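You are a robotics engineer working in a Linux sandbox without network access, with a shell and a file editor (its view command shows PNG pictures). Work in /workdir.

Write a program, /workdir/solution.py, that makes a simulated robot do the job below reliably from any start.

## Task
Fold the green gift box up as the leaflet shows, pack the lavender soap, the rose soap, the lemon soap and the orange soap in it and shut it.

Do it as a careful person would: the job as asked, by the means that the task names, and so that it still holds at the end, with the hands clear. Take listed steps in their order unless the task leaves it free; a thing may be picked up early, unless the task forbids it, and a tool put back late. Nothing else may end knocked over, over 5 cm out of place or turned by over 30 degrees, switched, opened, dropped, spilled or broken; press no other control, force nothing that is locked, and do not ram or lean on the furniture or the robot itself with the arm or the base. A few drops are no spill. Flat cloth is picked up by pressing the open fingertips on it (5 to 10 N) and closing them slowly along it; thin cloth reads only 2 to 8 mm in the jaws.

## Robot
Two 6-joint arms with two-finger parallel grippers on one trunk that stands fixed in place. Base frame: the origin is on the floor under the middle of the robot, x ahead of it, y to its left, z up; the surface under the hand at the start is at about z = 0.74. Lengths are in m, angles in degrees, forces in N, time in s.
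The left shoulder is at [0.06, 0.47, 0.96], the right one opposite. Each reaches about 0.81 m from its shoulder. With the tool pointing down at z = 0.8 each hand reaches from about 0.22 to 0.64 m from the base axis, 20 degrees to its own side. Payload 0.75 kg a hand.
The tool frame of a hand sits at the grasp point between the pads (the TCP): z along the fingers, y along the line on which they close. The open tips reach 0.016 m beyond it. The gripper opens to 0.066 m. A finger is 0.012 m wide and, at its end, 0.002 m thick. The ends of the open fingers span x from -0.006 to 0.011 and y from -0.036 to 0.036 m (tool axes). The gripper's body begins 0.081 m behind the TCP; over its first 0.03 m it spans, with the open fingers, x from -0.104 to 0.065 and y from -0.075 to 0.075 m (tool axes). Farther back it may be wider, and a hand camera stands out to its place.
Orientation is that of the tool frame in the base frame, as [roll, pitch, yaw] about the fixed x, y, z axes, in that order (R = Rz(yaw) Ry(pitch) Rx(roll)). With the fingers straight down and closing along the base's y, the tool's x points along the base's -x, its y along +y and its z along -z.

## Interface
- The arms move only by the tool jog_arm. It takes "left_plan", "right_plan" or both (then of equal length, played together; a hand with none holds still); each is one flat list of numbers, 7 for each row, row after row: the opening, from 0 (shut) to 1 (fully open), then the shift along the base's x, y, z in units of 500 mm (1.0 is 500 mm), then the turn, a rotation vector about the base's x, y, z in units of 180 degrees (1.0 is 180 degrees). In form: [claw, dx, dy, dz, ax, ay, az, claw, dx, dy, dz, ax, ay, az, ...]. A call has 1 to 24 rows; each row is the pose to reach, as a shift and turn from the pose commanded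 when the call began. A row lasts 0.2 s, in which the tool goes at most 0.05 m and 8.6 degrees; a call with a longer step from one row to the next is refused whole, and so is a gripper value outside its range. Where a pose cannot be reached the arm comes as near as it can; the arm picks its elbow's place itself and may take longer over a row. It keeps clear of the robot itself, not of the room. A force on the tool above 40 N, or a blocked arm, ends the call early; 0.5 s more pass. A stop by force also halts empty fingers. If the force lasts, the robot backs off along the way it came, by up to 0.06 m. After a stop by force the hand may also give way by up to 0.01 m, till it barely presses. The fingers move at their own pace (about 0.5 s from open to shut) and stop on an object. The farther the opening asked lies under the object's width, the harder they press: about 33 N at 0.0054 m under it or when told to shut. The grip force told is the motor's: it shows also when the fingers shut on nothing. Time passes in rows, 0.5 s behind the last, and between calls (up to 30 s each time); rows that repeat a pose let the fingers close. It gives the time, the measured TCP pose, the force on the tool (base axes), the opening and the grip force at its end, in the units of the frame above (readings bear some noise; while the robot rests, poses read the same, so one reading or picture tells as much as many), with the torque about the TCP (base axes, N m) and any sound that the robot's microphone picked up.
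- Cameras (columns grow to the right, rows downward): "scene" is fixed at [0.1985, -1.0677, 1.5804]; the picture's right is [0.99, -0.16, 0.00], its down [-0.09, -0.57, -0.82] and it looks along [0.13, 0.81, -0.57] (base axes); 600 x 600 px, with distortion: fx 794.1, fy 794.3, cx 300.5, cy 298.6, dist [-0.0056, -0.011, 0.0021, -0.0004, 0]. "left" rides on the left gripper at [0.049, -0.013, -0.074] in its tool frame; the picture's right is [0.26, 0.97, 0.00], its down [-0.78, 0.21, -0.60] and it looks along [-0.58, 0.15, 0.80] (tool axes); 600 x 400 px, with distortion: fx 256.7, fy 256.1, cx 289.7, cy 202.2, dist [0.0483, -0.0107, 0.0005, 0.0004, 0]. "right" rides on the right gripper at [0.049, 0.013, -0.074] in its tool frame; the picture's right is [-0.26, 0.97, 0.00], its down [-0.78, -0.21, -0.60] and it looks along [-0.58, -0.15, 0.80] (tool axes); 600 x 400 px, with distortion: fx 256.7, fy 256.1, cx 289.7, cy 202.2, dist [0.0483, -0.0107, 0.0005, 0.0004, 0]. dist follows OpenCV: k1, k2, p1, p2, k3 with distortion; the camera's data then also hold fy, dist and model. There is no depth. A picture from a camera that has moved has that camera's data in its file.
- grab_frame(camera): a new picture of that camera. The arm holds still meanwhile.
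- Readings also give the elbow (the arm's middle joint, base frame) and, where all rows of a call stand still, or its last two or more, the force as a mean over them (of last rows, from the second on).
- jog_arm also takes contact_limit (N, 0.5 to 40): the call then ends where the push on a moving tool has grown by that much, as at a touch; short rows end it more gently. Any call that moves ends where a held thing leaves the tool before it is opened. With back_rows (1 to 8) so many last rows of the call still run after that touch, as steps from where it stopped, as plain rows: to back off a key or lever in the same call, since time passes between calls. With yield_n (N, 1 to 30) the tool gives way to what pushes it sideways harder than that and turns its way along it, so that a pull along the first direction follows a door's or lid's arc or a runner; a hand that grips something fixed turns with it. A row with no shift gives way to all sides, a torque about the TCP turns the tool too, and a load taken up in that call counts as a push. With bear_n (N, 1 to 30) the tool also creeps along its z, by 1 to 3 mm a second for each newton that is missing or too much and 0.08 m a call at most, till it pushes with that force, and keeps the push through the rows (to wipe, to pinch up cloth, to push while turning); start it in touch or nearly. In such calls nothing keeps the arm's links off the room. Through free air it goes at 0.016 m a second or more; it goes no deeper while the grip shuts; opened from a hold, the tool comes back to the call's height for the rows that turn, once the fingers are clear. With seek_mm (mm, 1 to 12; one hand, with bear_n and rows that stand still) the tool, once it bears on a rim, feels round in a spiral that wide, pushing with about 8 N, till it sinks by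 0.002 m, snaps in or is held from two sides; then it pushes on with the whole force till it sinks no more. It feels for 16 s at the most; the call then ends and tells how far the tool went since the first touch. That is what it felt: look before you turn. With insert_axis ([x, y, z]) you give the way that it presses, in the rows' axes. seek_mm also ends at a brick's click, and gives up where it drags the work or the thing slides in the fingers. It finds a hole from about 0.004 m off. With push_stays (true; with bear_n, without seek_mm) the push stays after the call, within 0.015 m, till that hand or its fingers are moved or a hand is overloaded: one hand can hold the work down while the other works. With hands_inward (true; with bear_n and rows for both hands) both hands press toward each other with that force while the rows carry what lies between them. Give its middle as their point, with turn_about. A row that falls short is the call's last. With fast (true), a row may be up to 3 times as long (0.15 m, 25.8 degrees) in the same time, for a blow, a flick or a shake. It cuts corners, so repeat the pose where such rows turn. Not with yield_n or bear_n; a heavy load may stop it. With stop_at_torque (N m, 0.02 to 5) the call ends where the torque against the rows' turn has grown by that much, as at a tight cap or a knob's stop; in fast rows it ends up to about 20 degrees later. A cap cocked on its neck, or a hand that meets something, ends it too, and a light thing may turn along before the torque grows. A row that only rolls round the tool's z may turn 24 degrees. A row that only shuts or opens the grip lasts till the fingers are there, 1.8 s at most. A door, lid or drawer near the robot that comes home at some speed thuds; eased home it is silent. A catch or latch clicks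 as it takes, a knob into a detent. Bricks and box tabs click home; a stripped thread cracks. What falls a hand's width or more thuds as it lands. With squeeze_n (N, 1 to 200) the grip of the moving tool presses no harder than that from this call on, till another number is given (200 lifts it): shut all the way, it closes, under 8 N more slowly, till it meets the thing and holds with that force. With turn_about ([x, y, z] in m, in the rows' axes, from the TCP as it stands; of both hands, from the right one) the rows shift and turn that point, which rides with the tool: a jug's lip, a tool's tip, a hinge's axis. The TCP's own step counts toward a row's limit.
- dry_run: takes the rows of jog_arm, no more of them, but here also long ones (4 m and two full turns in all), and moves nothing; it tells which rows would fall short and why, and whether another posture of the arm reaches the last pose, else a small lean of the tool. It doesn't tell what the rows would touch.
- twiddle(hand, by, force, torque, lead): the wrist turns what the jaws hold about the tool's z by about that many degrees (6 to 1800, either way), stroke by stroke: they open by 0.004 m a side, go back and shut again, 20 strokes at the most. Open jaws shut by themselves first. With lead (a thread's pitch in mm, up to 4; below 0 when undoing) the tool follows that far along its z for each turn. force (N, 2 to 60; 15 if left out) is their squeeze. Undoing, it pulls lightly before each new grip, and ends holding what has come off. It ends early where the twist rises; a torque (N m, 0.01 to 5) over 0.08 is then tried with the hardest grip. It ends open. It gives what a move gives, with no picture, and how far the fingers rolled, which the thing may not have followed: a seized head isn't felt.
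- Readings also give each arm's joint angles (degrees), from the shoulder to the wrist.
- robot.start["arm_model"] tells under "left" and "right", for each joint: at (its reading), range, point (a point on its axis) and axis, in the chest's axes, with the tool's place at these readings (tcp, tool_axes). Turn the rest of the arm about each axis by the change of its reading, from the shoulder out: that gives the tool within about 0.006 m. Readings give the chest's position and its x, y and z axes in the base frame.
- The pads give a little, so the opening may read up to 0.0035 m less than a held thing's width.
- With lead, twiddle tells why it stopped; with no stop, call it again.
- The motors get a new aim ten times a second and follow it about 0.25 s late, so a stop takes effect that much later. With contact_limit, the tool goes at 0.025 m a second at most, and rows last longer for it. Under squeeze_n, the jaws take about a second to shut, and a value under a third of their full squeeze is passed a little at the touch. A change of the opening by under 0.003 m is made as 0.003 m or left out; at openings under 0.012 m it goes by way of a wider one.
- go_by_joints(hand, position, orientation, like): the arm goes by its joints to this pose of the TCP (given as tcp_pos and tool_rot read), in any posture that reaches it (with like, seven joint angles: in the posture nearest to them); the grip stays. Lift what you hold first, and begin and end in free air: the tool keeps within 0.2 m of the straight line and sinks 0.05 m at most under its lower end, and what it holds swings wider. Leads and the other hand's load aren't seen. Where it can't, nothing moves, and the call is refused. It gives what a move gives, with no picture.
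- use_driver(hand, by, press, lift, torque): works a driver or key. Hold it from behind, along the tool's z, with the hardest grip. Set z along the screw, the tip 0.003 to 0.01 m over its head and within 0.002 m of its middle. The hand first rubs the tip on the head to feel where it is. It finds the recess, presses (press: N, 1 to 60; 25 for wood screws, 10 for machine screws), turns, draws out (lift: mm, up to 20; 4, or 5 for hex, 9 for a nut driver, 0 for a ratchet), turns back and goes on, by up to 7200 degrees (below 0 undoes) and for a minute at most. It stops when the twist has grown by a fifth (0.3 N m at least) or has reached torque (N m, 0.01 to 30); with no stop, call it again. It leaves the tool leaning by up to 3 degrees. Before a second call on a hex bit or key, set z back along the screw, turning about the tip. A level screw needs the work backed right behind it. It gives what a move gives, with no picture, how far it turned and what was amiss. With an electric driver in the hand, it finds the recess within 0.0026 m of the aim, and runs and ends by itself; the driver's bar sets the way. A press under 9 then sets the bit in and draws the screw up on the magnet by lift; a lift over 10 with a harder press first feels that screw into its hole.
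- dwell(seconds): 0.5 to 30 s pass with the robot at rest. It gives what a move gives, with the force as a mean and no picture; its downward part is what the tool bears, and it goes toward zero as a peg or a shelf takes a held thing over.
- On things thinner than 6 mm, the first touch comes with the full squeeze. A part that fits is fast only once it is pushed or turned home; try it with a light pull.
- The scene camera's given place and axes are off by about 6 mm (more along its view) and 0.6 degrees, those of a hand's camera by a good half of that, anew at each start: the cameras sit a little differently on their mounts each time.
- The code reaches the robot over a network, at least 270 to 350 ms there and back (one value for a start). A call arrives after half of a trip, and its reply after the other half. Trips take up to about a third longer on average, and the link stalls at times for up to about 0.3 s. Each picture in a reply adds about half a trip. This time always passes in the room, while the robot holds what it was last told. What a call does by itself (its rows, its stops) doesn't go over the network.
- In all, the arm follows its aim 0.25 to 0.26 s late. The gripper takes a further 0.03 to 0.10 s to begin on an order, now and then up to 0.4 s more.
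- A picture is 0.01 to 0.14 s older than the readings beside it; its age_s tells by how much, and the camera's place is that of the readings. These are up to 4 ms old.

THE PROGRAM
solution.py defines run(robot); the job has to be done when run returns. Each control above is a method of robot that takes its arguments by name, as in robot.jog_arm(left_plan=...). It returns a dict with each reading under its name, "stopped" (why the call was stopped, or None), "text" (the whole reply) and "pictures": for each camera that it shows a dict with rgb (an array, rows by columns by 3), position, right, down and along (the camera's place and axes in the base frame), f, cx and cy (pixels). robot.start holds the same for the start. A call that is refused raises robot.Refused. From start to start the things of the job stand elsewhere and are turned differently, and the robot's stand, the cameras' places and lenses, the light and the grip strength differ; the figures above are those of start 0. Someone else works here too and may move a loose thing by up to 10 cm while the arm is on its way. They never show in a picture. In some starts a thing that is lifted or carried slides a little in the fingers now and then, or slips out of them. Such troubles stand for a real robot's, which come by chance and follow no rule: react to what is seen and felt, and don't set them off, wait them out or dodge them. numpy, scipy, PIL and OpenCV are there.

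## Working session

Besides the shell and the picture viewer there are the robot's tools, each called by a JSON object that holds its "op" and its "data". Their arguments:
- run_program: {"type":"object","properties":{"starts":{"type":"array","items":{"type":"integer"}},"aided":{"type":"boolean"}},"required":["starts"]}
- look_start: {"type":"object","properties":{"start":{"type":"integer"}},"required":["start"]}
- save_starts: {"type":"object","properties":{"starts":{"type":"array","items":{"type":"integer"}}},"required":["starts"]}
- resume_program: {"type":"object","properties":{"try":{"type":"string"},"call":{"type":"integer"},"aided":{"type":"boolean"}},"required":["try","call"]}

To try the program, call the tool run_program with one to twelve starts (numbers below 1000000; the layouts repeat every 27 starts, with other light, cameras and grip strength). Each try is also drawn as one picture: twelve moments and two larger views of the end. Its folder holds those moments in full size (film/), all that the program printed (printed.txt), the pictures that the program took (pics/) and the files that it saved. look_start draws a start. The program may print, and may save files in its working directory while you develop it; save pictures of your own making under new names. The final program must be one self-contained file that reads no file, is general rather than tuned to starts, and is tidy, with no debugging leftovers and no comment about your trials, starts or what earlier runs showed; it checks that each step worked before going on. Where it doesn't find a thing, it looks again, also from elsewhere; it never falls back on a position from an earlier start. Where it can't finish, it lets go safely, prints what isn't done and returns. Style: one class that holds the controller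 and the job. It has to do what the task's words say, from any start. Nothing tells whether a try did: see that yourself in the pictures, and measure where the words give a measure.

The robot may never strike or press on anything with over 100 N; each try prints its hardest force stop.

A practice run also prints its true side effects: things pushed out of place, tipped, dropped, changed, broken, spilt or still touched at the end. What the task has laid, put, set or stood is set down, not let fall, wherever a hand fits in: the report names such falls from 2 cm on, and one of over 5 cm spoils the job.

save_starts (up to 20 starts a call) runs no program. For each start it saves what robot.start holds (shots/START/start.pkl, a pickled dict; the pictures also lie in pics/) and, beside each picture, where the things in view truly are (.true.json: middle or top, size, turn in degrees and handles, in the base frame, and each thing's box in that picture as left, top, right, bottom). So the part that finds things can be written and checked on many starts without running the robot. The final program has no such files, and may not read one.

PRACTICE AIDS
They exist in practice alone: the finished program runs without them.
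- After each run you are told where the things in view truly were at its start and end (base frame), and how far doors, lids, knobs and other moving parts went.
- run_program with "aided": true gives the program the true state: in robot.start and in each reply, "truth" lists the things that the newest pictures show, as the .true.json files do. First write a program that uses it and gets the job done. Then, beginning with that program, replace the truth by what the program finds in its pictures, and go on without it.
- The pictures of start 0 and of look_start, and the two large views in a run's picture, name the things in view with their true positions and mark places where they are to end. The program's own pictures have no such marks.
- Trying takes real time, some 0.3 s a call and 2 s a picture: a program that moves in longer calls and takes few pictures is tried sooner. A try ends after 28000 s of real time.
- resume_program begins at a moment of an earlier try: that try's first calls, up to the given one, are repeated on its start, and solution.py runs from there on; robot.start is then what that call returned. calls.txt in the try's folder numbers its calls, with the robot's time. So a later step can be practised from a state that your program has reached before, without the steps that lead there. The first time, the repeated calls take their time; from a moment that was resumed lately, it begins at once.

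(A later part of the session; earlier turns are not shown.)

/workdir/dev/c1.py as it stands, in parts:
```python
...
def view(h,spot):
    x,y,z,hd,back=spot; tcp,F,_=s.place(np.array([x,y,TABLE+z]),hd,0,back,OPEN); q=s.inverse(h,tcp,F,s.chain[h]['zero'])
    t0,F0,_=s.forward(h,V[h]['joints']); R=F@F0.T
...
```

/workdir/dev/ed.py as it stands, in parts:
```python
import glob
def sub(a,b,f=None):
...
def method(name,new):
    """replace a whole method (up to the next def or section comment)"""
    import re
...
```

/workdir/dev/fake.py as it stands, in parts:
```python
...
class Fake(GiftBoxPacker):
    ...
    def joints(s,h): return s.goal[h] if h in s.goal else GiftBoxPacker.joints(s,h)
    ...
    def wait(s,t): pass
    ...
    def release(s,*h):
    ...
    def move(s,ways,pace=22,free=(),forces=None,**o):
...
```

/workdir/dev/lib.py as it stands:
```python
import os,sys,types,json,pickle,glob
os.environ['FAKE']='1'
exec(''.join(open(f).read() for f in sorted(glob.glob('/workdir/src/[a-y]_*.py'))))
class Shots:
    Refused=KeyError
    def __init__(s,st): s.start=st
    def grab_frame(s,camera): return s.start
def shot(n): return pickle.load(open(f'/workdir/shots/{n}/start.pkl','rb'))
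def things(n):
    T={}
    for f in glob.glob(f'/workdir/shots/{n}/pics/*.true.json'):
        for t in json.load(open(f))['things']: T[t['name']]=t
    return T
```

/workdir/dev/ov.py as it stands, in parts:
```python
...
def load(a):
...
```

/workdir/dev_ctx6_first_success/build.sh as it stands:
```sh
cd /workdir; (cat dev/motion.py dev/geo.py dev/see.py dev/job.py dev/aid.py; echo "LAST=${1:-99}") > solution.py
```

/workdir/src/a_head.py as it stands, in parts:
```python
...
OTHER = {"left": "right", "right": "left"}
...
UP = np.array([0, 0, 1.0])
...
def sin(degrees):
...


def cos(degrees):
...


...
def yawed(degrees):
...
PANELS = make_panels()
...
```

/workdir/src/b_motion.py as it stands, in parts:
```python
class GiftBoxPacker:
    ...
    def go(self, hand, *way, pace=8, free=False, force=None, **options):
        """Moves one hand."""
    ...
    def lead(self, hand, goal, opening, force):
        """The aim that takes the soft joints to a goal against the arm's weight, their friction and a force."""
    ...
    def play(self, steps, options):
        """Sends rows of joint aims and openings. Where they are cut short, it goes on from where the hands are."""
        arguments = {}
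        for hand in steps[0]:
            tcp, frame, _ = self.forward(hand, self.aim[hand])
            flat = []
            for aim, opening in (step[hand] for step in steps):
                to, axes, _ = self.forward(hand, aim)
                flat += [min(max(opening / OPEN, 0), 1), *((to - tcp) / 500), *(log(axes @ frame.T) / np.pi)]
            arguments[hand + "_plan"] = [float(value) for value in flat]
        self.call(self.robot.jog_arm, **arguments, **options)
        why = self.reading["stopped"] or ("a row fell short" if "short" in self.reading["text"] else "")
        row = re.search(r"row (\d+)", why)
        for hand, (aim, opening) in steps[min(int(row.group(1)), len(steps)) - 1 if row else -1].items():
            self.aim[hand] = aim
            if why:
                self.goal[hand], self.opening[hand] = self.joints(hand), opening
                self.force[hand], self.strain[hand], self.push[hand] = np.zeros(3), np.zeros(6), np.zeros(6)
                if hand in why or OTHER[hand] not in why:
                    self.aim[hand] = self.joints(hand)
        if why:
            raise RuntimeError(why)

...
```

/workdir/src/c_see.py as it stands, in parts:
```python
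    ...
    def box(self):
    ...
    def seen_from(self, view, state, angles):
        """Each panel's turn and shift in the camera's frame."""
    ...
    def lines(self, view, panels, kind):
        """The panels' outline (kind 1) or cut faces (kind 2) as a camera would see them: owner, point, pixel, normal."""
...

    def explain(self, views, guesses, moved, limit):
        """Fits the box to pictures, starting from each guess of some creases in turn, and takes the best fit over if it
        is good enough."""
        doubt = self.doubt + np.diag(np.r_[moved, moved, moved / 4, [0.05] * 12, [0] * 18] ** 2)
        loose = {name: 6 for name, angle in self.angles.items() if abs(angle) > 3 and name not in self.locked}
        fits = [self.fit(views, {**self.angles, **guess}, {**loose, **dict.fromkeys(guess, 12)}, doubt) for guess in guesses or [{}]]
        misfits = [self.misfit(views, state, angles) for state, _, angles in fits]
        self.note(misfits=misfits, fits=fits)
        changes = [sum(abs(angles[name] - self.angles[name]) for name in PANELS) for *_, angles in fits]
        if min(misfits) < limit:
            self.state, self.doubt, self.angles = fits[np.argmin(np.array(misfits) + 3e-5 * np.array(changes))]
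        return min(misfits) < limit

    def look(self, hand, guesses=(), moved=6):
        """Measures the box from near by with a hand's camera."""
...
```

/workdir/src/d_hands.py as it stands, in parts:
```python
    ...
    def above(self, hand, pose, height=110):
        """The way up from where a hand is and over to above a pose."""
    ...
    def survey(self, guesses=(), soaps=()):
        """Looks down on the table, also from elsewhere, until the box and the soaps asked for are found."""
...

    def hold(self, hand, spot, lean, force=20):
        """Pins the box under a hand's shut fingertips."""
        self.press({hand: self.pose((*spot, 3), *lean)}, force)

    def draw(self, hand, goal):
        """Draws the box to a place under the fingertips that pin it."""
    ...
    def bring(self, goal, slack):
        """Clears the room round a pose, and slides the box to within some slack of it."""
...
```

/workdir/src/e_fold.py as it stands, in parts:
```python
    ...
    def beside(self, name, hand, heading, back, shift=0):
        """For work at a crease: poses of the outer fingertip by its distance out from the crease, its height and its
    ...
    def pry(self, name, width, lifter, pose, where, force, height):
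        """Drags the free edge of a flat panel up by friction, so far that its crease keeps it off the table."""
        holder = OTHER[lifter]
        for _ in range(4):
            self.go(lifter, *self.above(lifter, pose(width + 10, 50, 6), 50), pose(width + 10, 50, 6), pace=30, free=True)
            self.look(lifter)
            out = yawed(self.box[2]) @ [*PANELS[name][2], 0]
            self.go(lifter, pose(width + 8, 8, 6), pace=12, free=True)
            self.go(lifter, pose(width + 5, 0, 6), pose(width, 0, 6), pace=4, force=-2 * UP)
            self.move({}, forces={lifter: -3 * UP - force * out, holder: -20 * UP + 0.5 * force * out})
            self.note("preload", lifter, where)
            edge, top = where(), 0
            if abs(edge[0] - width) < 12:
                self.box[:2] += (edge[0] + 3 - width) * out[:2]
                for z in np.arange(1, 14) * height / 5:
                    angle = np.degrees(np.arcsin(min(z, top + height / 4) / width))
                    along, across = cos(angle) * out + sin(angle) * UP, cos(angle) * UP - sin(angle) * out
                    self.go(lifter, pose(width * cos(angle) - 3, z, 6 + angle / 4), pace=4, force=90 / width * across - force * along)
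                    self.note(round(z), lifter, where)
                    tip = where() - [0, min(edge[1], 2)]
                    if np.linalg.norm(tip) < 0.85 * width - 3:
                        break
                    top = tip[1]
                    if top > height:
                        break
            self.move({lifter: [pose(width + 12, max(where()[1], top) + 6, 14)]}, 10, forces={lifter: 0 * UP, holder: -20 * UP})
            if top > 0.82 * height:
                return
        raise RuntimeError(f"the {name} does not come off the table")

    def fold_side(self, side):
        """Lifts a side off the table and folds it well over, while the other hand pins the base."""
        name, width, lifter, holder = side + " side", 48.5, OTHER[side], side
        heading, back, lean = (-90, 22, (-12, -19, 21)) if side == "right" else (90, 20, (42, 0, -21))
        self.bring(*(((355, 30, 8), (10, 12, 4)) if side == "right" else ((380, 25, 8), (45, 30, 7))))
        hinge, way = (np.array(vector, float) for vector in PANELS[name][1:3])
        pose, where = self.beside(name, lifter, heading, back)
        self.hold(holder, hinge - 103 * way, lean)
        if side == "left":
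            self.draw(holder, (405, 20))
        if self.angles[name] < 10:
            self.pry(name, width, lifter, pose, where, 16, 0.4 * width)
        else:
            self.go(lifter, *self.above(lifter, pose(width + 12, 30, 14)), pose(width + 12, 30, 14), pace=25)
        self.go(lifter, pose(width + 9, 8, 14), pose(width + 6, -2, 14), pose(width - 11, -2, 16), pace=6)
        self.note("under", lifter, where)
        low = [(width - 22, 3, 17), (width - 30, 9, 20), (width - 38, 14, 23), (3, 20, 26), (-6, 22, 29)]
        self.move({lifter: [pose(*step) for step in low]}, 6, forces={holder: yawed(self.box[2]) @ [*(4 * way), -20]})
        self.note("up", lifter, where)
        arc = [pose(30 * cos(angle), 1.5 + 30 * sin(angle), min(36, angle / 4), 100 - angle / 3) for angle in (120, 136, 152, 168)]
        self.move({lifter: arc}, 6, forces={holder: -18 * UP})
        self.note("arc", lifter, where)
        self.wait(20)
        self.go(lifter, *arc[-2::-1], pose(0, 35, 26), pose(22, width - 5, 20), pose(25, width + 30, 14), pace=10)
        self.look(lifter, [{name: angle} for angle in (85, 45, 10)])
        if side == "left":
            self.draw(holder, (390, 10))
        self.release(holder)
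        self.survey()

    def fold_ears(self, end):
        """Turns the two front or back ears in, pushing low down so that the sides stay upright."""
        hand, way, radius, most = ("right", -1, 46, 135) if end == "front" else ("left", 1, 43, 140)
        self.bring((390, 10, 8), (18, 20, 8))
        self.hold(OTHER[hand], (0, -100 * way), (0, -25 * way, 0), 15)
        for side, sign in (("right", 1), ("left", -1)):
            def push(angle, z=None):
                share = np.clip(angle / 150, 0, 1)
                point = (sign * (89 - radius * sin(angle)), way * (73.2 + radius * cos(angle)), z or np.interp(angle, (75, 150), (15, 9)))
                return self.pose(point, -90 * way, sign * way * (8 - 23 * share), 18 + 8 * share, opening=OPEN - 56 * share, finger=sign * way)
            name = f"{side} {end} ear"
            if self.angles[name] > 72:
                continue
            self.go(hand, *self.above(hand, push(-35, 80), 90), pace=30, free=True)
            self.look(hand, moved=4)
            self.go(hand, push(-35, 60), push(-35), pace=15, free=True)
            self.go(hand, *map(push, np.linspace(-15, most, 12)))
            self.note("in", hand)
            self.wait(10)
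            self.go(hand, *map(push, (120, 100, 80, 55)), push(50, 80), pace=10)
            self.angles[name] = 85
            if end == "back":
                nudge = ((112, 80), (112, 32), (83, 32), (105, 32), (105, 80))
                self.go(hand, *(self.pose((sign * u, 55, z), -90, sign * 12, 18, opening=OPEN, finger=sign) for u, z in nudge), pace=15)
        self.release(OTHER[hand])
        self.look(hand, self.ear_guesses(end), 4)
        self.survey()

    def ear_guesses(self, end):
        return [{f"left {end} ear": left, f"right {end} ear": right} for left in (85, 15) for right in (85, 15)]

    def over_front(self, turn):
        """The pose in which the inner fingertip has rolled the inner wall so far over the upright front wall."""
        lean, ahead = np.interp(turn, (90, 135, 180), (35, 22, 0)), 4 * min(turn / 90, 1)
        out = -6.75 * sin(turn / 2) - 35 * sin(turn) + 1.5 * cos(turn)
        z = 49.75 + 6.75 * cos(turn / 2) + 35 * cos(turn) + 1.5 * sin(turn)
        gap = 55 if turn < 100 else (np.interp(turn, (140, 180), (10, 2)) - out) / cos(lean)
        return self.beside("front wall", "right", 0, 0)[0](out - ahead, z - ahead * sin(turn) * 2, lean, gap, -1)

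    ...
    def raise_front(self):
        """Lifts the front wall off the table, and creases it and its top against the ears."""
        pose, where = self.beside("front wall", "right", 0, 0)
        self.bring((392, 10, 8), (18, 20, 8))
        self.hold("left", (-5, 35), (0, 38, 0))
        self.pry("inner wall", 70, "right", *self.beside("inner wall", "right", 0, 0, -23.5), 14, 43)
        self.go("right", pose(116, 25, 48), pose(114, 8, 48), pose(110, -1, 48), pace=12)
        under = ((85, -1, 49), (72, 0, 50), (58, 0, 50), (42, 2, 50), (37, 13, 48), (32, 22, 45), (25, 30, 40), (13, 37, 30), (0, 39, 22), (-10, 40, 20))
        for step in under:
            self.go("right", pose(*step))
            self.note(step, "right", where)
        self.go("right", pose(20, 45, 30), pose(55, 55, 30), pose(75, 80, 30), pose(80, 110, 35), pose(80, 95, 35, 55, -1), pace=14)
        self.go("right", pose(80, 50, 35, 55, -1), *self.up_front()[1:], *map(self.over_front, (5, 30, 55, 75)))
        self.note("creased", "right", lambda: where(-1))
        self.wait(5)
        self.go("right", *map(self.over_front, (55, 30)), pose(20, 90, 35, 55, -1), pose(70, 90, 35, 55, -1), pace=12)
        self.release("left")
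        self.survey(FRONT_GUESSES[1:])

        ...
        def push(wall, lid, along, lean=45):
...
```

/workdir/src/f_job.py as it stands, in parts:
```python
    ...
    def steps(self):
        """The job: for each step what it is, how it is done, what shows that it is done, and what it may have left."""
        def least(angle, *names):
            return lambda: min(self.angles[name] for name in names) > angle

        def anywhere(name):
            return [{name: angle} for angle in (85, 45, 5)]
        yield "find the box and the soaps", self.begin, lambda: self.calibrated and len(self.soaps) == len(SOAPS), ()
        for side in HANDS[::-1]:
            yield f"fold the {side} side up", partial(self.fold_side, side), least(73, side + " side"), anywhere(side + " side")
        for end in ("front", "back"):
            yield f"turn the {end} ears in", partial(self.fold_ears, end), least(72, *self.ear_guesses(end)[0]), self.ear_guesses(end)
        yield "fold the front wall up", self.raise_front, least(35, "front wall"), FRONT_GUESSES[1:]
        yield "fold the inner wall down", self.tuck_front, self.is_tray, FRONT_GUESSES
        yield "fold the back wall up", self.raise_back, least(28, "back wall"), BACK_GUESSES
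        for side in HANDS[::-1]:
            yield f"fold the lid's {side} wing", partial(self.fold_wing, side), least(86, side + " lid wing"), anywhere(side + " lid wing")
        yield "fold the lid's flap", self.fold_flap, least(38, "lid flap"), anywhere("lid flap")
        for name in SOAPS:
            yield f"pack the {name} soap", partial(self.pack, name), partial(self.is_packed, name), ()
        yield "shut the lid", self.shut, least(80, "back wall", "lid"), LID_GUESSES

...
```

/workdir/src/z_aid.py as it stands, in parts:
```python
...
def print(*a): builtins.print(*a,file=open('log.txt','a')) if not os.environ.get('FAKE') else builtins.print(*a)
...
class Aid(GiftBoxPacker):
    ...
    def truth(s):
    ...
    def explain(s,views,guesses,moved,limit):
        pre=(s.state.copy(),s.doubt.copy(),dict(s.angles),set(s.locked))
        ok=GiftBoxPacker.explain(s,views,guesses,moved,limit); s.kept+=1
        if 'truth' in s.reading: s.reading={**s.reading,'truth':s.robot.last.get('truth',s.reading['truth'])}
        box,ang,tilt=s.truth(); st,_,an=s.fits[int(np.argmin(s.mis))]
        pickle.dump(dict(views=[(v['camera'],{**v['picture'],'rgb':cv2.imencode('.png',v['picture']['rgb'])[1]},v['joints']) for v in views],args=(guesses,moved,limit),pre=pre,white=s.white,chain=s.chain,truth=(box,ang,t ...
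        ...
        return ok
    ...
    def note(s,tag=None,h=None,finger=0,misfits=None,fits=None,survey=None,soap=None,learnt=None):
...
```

```bash
cd /workdir; awk '/== 2 fold/{p=1} /== saved 3/{exit} p' runs/055_start7/log.txt | cut -c1-130 | tail -8; cat > dev/x.py <<'E'
__name__='x'; exec(open('dev/ov.py').read())
def short(n): return ''.join(w[0] for w in n.split())
def stray(s,V,state,angles):
    w=t=10
    for v in V:
        px=s.lines(v,s.seen_from(v,state,angles),2)[2]
        if len(v['cuts']): d=cKDTree(np.vstack([px,[9999,0]])).query(v['cuts'])[0]; w+=(d>4).sum(); t+=len(d)
    return w/t
for st in (13,19,7):
  for f in sorted(glob.glob(f'runs/055_start{st}/v*.pkl')):
    n=int(f[-7:-4]); d=pickle.load(open(f,'rb'))
    if len(d['args'][0])<2 or n>34: continue
    s,d,V=load(f'055/{st}/{n}'); s.explain(V,*d['args']); keys=list(d['args'][0][0]); tr=d['truth'][1]
    print(st,n,len(V),','.join('%s=%d'%(short(k),tr.get(k,0)) for k in keys),' | '.join('%s %.3f %.2f'%(','.join('%d'%a[k] for k in keys),m,stray(s,V,x,a)) for (x,_,a),m in zip(s.fits,s.mis)))
E
time python3 dev/x.py
```

```text
   arc R -19,5 lag -10,8,-3 d 22,-2,-1 ls=54 
LOOK 10 r 424,21,10 err -4,3,0 mis .03/.03/.23 ls=45/38 rs=76/78 
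LOOK 11 lr 388,11,9 err 0,6,1 mis .02 ls=40/38 rs=79/78 
   under R 44,1 lag -7,5,3 d -10,-15,0 ls=37 
   up R 12,11 lag -17,4,-11 d -10,-14,0 ls=82 
   arc R -22,20 lag -7,11,12 d -3,-11,-1 lbe=-24 lfe=-24 ls=146 
LOOK 12 r 414,24,9 err 1,8,1 mis .04/.04/.20 ls=82/92 lfe=0/-32 lbe=0/-32 rs=83/78 
LOOK 13 lr 382,2,7 err 0,6,1 mis .02 ls=89/92 lfe=0/-32 lbe=0/-32 rs=79/78 
13 6 1 rs=80 83 0.036 0.11 | 81 0.037 0.09 | 10 0.324 1.00
13 9 1 ls=51 54 0.018 0.06 | 53 0.018 0.05 | 10 0.227 0.86
13 11 1 ls=86 86 0.023 0.22 | 85 0.023 0.22 | 10 0.209 1.00
13 15 1 lfe=84,rfe=86 83,85 0.021 0.03 | 84,17 0.093 0.48 | 30,85 0.023 0.44 | 27,16 0.095 0.88
13 19 1 lbe=87,rbe=90 86,90 0.026 0.08 | 86,15 0.022 0.43 | 15,90 0.026 0.39 | 15,15 0.022 0.75
13 22 1 lbe=87,rbe=90 85,90 0.019 0.09 | 85,28 0.021 0.46 | 15,90 0.019 0.09 | 15,28 0.021 0.46
13 25 2 fw=51,wt=22,iw=16 52,31,7 0.025 0.15 | 52,56,47 0.066 0.53 | 22,16,1 0.111 0.28 | 22,8,6 0.116 0.28
13 28 2 fw=50,wt=18,iw=85 76,89,89 0.310 0.51 | 71,47,20 0.174 0.29
13 29 2 fw=50,wt=18,iw=85 80,114,113 0.031 0.33 | 48,61,33 0.024 0.32
13 34 2 fw=52,wt=26,iw=84 81,107,106 0.038 0.29 | 53,57,29 0.025 0.27 | 52,57,52 0.023 0.29 | -2,4,-9 0.129 0.27 | -2,-2,-1 0.129 0.27
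19 8 1 rs=70 74 0.033 0.11 | 71 0.032 0.13 | 10 0.274 1.00
19 11 1 rs=82 82 0.030 0.15 | 81 0.030 0.12 | 10 0.281 1.00
19 15 2 ls=5 85 0.078 1.00 | 31 0.023 1.00 | 5 0.017 1.00
19 17 1 ls=84 84 0.019 0.21 | 84 0.019 0.19 | 10 0.234 0.96
19 21 1 lfe=85,rfe=85 85,85 0.021 0.04 | 85,16 0.094 0.49 | 33,85 0.019 0.44 | 21,15 0.105 0.89
19 25 1 lbe=88,rbe=89 88,88 0.018 0.18 | 88,15 0.092 0.50 | 16,88 0.018 0.43 | 16,15 0.092 0.75
19 28 2 fw=51,wt=30,iw=8 51,32,6 0.025 0.15 | 51,24,16 0.026 0.15 | 25,17,2 0.106 0.34 | 26,8,7 0.109 0.34
19 31 2 fw=52,wt=40,iw=69 53,89,89 0.025 0.10 | 53,57,29 0.020 0.10
19 34 2 fw=47,wt=40,iw=66 67,88,90 0.050 0.09 | 50,59,30 0.024 0.07 | 47,52,53 0.020 0.06 | -3,3,-10 0.114 0.09 | -3,-3,-3 0.114 0.09
7 7 1 rs=78 78 0.034 0.11 | 78 0.035 0.12 | 10 0.298 1.00
7 10 1 ls=37 54 0.032 0.08 | 45 0.029 0.06 | 10 0.229 0.87
7 12 1 ls=92 92 0.042 0.28 | 81 0.041 0.96 | 10 0.200 1.00
7 16 1 lfe=86,rfe=86 86,85 0.021 0.04 | 86,16 0.106 0.51 | 28,85 0.020 0.43 | 26,15 0.109 0.90
7 20 2 lbe=-29,rbe=147 85,89 0.019 0.08 | 85,15 0.027 0.42 | 15,89 0.019 0.08 | 15,15 0.027 0.42
7 22 2 lbe=-29,rbe=147 85,89 0.018 0.07 | 85,15 0.026 0.42 | 15,89 0.018 0.07 | 15,15 0.026 0.42
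7 24 2 lbe=-28,rbe=147 85,89 0.019 0.03 | 85,87 0.021 0.03 | 15,89 0.019 0.03 | 15,87 0.021 0.03
7 26 2 lbe=-28,rbe=147 85,89 0.022 0.02 | 85,87 0.022 0.02 | 15,89 0.022 0.02 | 15,87 0.022 0.02
real	0m34.692s
user	0m52.678s
sys	0m0.100s
```

```bash
cd /workdir; python3 - <<'E'
exec(open('dev/ed.py').read())
sub('''            if why:
                self.goal[hand], self.opening[hand] = self.joints(hand), opening
                self.force[hand], self.strain[hand], self.push[hand] = np.zeros(3), np.zeros(6), np.zeros(6)
                if hand in why or OTHER[hand] not in why:
                    self.aim[hand] = self.joints(hand)
''','''            if why:
                self.goal[hand], self.strain[hand], self.push[hand] = self.joints(hand), np.zeros(6), np.zeros(6)
                resting, _ = self.lead(hand, self.joints(hand), opening, np.zeros(3))
                if hand in why or OTHER[hand] not in why:
                    self.aim[hand] = resting
''')
sub('''    def explain(self''','''    def stray(self, views, state, angles):
        """The share of the cut faces in pictures that lie where the box would have none."""
        apart = [cdist(view["cuts"], self.lines(view, self.seen_from(view, state, angles), 2)[2]).min(1, initial=99) for view in views]
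        return np.mean(np.r_[np.concatenate(apart), [0] * 30] > 4)

    def explain(self''','src/c_see.py')
sub('''        changes = [sum(abs(angles[name] - self.angles[name]) for name in PANELS) for *_, angles in fits]
        if min(misfits) < limit:
            self.state, self.doubt, self.angles = fits[np.argmin(np.array(misfits) + 3e-5 * np.array(changes))]
''','''        if min(misfits) < limit:
            scores = [misfit + 0.06 * self.stray(views, state, angles) + 3e-5 * sum(abs(angles[name] - self.angles[name]) for name in PANELS)
                      for misfit, (state, _, angles) in zip(misfits, fits)]
            self.state, self.doubt, self.angles = fits[np.argmin(scores)]
''')
sub("box,ang,tilt=s.truth(); st,_,an=s.fits[int(np.argmin(s.mis))]","box,ang,tilt=s.truth(); st,_,an=(s.state,0,s.angles) if ok else s.fits[int(np.argmin(s.mis))]")
method('fold_side','''
    def fold_side(self, side):
        """Lifts a side off the table and folds it well over, while the other hand pins the base."""
        name, width, lifter, holder = side + " side", 48.5, OTHER[side], side
        heading, back, lean, force, most = (-90, 22, (-12, -19, 21), 20, 168) if side == "right" else (90, 20, (42, 0, -21), 16, 160)
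        self.bring(*(((355, 30, 8), (10, 12, 4)) if side == "right" else ((380, 25, 8), (45, 30, 7))))
        hinge, way = (np.array(vector, float) for vector in PANELS[name][1:3])
        pose, where = self.beside(name, lifter, heading, back)
        self.hold(holder, hinge - 103 * way, lean, force)
        if side == "left":
            self.draw(holder, (405, 20))
        if self.angles[name] < 10:
            self.pry(name, width, lifter, pose, where, 16, 0.4 * width)
        self.go(lifter, *self.above(lifter, pose(width + 12, 50, 6), 50), pose(width + 12, 50, 6), pace=25, free=True)
        self.look(lifter, [{name: max(self.angles[name], 7)}])
        self.go(lifter, pose(width + 9, 8, 14), pace=12, free=True)
        self.go(lifter, pose(width + 6, -1, 14), pose(width - 11, -1, 16), pace=6)
        self.note("under", lifter, where)
        low = [(33, 3, 17), (29, 10, 20), (23, 16, 23), (14, 22, 25), (4, 25, 27), (-6, 26, 29)]
        self.move({lifter: [pose(*step) for step in low]}, 6, forces={holder: yawed(self.box[2]) @ [*(4 * way), -force]})
        self.note("up", lifter, where)
        arc = [pose(30 * cos(angle), 1.5 + 30 * sin(angle), min(36, angle / 4), 100 - angle / 3) for angle in np.linspace(120, most, 4)]
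        self.move({lifter: arc}, 6, forces={holder: -0.9 * force * UP})
        self.note("arc", lifter, where)
        self.wait(20)
        self.go(lifter, *arc[-2::-1], pose(0, 35, 26), pose(22, width - 5, 20), pose(25, width + 30, 14), pace=10)
        self.look(lifter, self.side_guesses(side))
        if side == "left":
            self.draw(holder, (390, 10))
        self.release(holder)
        self.survey()

    def side_guesses(self, side):
        return [{f"{side} side": angle, f"{side} front ear": ear, f"{side} back ear": ear} for angle, ear in ((85, -20), (82, 0), (45, 0), (5, 0))]
''')
sub('''least(73, side + " side"), anywhere(side + " side")''','''least(73, side + " side"), self.side_guesses(side)''')
sub('''        holder = OTHER[lifter]
        for _ in range(4):''','''        holder = OTHER[lifter]
        pinning = self.force[holder]
        for _ in range(4):''')
sub("holder: -20 * UP + 0.5 * force * out","holder: pinning + 0.5 * force * out")
sub("forces={lifter: 0 * UP, holder: -20 * UP}","forces={lifter: 0 * UP, holder: pinning}")
sub('''self.hold("left", (-5, 35), (0, 38, 0))''','''self.hold("left", (-5, 35), (0, 38, 0), 18)''')
sub("def hold(self, hand, spot, lean, force=20):","def hold(self, hand, spot, lean, force):")
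sub('''            self.go(hand, *self.above(hand, push(-35, 80), 90), pace=30, free=True)
            self.look(hand, moved=4)
            self.go(hand, push(-35, 60), push(-35), pace=15, free=True)
            self.go(hand, *map(push, np.linspace(-15, most, 12)))
''','''            self.go(hand, *self.above(hand, push(-35, 80), 90), pace=30, free=True)
            self.look(hand, [{name: self.angles[name]}], 4)
            start = min(self.angles[name], 0) - 35
            self.go(hand, push(start, 60), push(start), pace=15, free=True)
            self.go(hand, *map(push, np.linspace(start + 20, most, 12)))
''')
sub('''        self.look(hand, self.ear_guesses(end), 4)
        self.survey()''','''        self.look(hand, self.ear_guesses(end), 4)
        self.survey(self.ear_guesses(end))''')
sub("for left in (85, 15) for right in (85, 15)]","for left in (85, 0) for right in (85, 0)]")
sub('''    def over_front(self, turn):''','''    def at_front(self, out, z, lean, opening, finger=-1, back=0):
        """A pose of the right hand at the front wall, to one side so that the left hand has room beside it."""
        return self.pose((35, -76.5 - out, z), 0, -lean * FRONT_SIGN, back, opening=opening, finger=-finger * FRONT_SIGN)

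    def over_front(self, turn):''')
E
sed -n '/def beside/,/return pose/p' src/e_fold.py | head -8
```

```text
    def beside(self, name, hand, heading, back, shift=0):
        """For work at a crease: poses of the outer fingertip by its distance out from the crease, its height and its
        lean away from it; and where that fingertip is in the same terms."""
        hinge, way = (np.array(vector, float) for vector in PANELS[name][1:3])
        hinge, outer = hinge + shift * way, np.sign(way @ [-sin(heading), cos(heading)])

        def pose(out, z, lean, opening=OPEN, finger=1):
            return self.pose((*(hinge + out * way), z), heading, outer * lean, back, opening=opening, finger=finger * outer)
```

```bash
cd /workdir && ls && ls src dev && wc -l src/* && cat dev/build.sh
```

```text
__pycache__
dev
dev_ctx6_first_success
pics
runs
shots
solution.py
src
start0
dev:
P.npy
a1.py
a2.py
a3.py
aid.py
ba.py
base.py
build.sh
c1.py
c2.py
cal.json
cal.py
cand.pkl
check.py
e1.py
e2.py
e3.py
e4.py
ed.py
f1.py
fake.py
flat.py
geo.py
half.json
id.py
id2.py
job.py
k.py
k2.py
kin.py
last.sh
lay.py
lib.py
m0.png
m1.png
m2.png
mont.py
motion.py
o1.py
opt.py
ov.py
p1.py
q1.py
q2.py
q3.py
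rs.sh
s.sh
s1.py
s2.py
see.py
sum.py
t1.py
true_pose.json
util.py
v.png
v2.png
w1.py
x.py
x1.py
xb.py

src:
a_head.py
b_motion.py
c_see.py
d_hands.py
e_fold.py
f_job.py
z_aid.py
  144 src/a_head.py
  181 src/b_motion.py
  274 src/c_see.py
  233 src/d_hands.py
  361 src/e_fold.py
   71 src/f_job.py
   84 src/z_aid.py
 1348 total
cd /workdir
if [ "$1" = final ]; then cat src/[a-y]_*.py | python3 dev/strip.py > solution.py; else (cat src/*.py; echo "LAST=${1:-99}; TRIES=${2:-4}") > solution.py; fi
python3 -m py_compile solution.py
```

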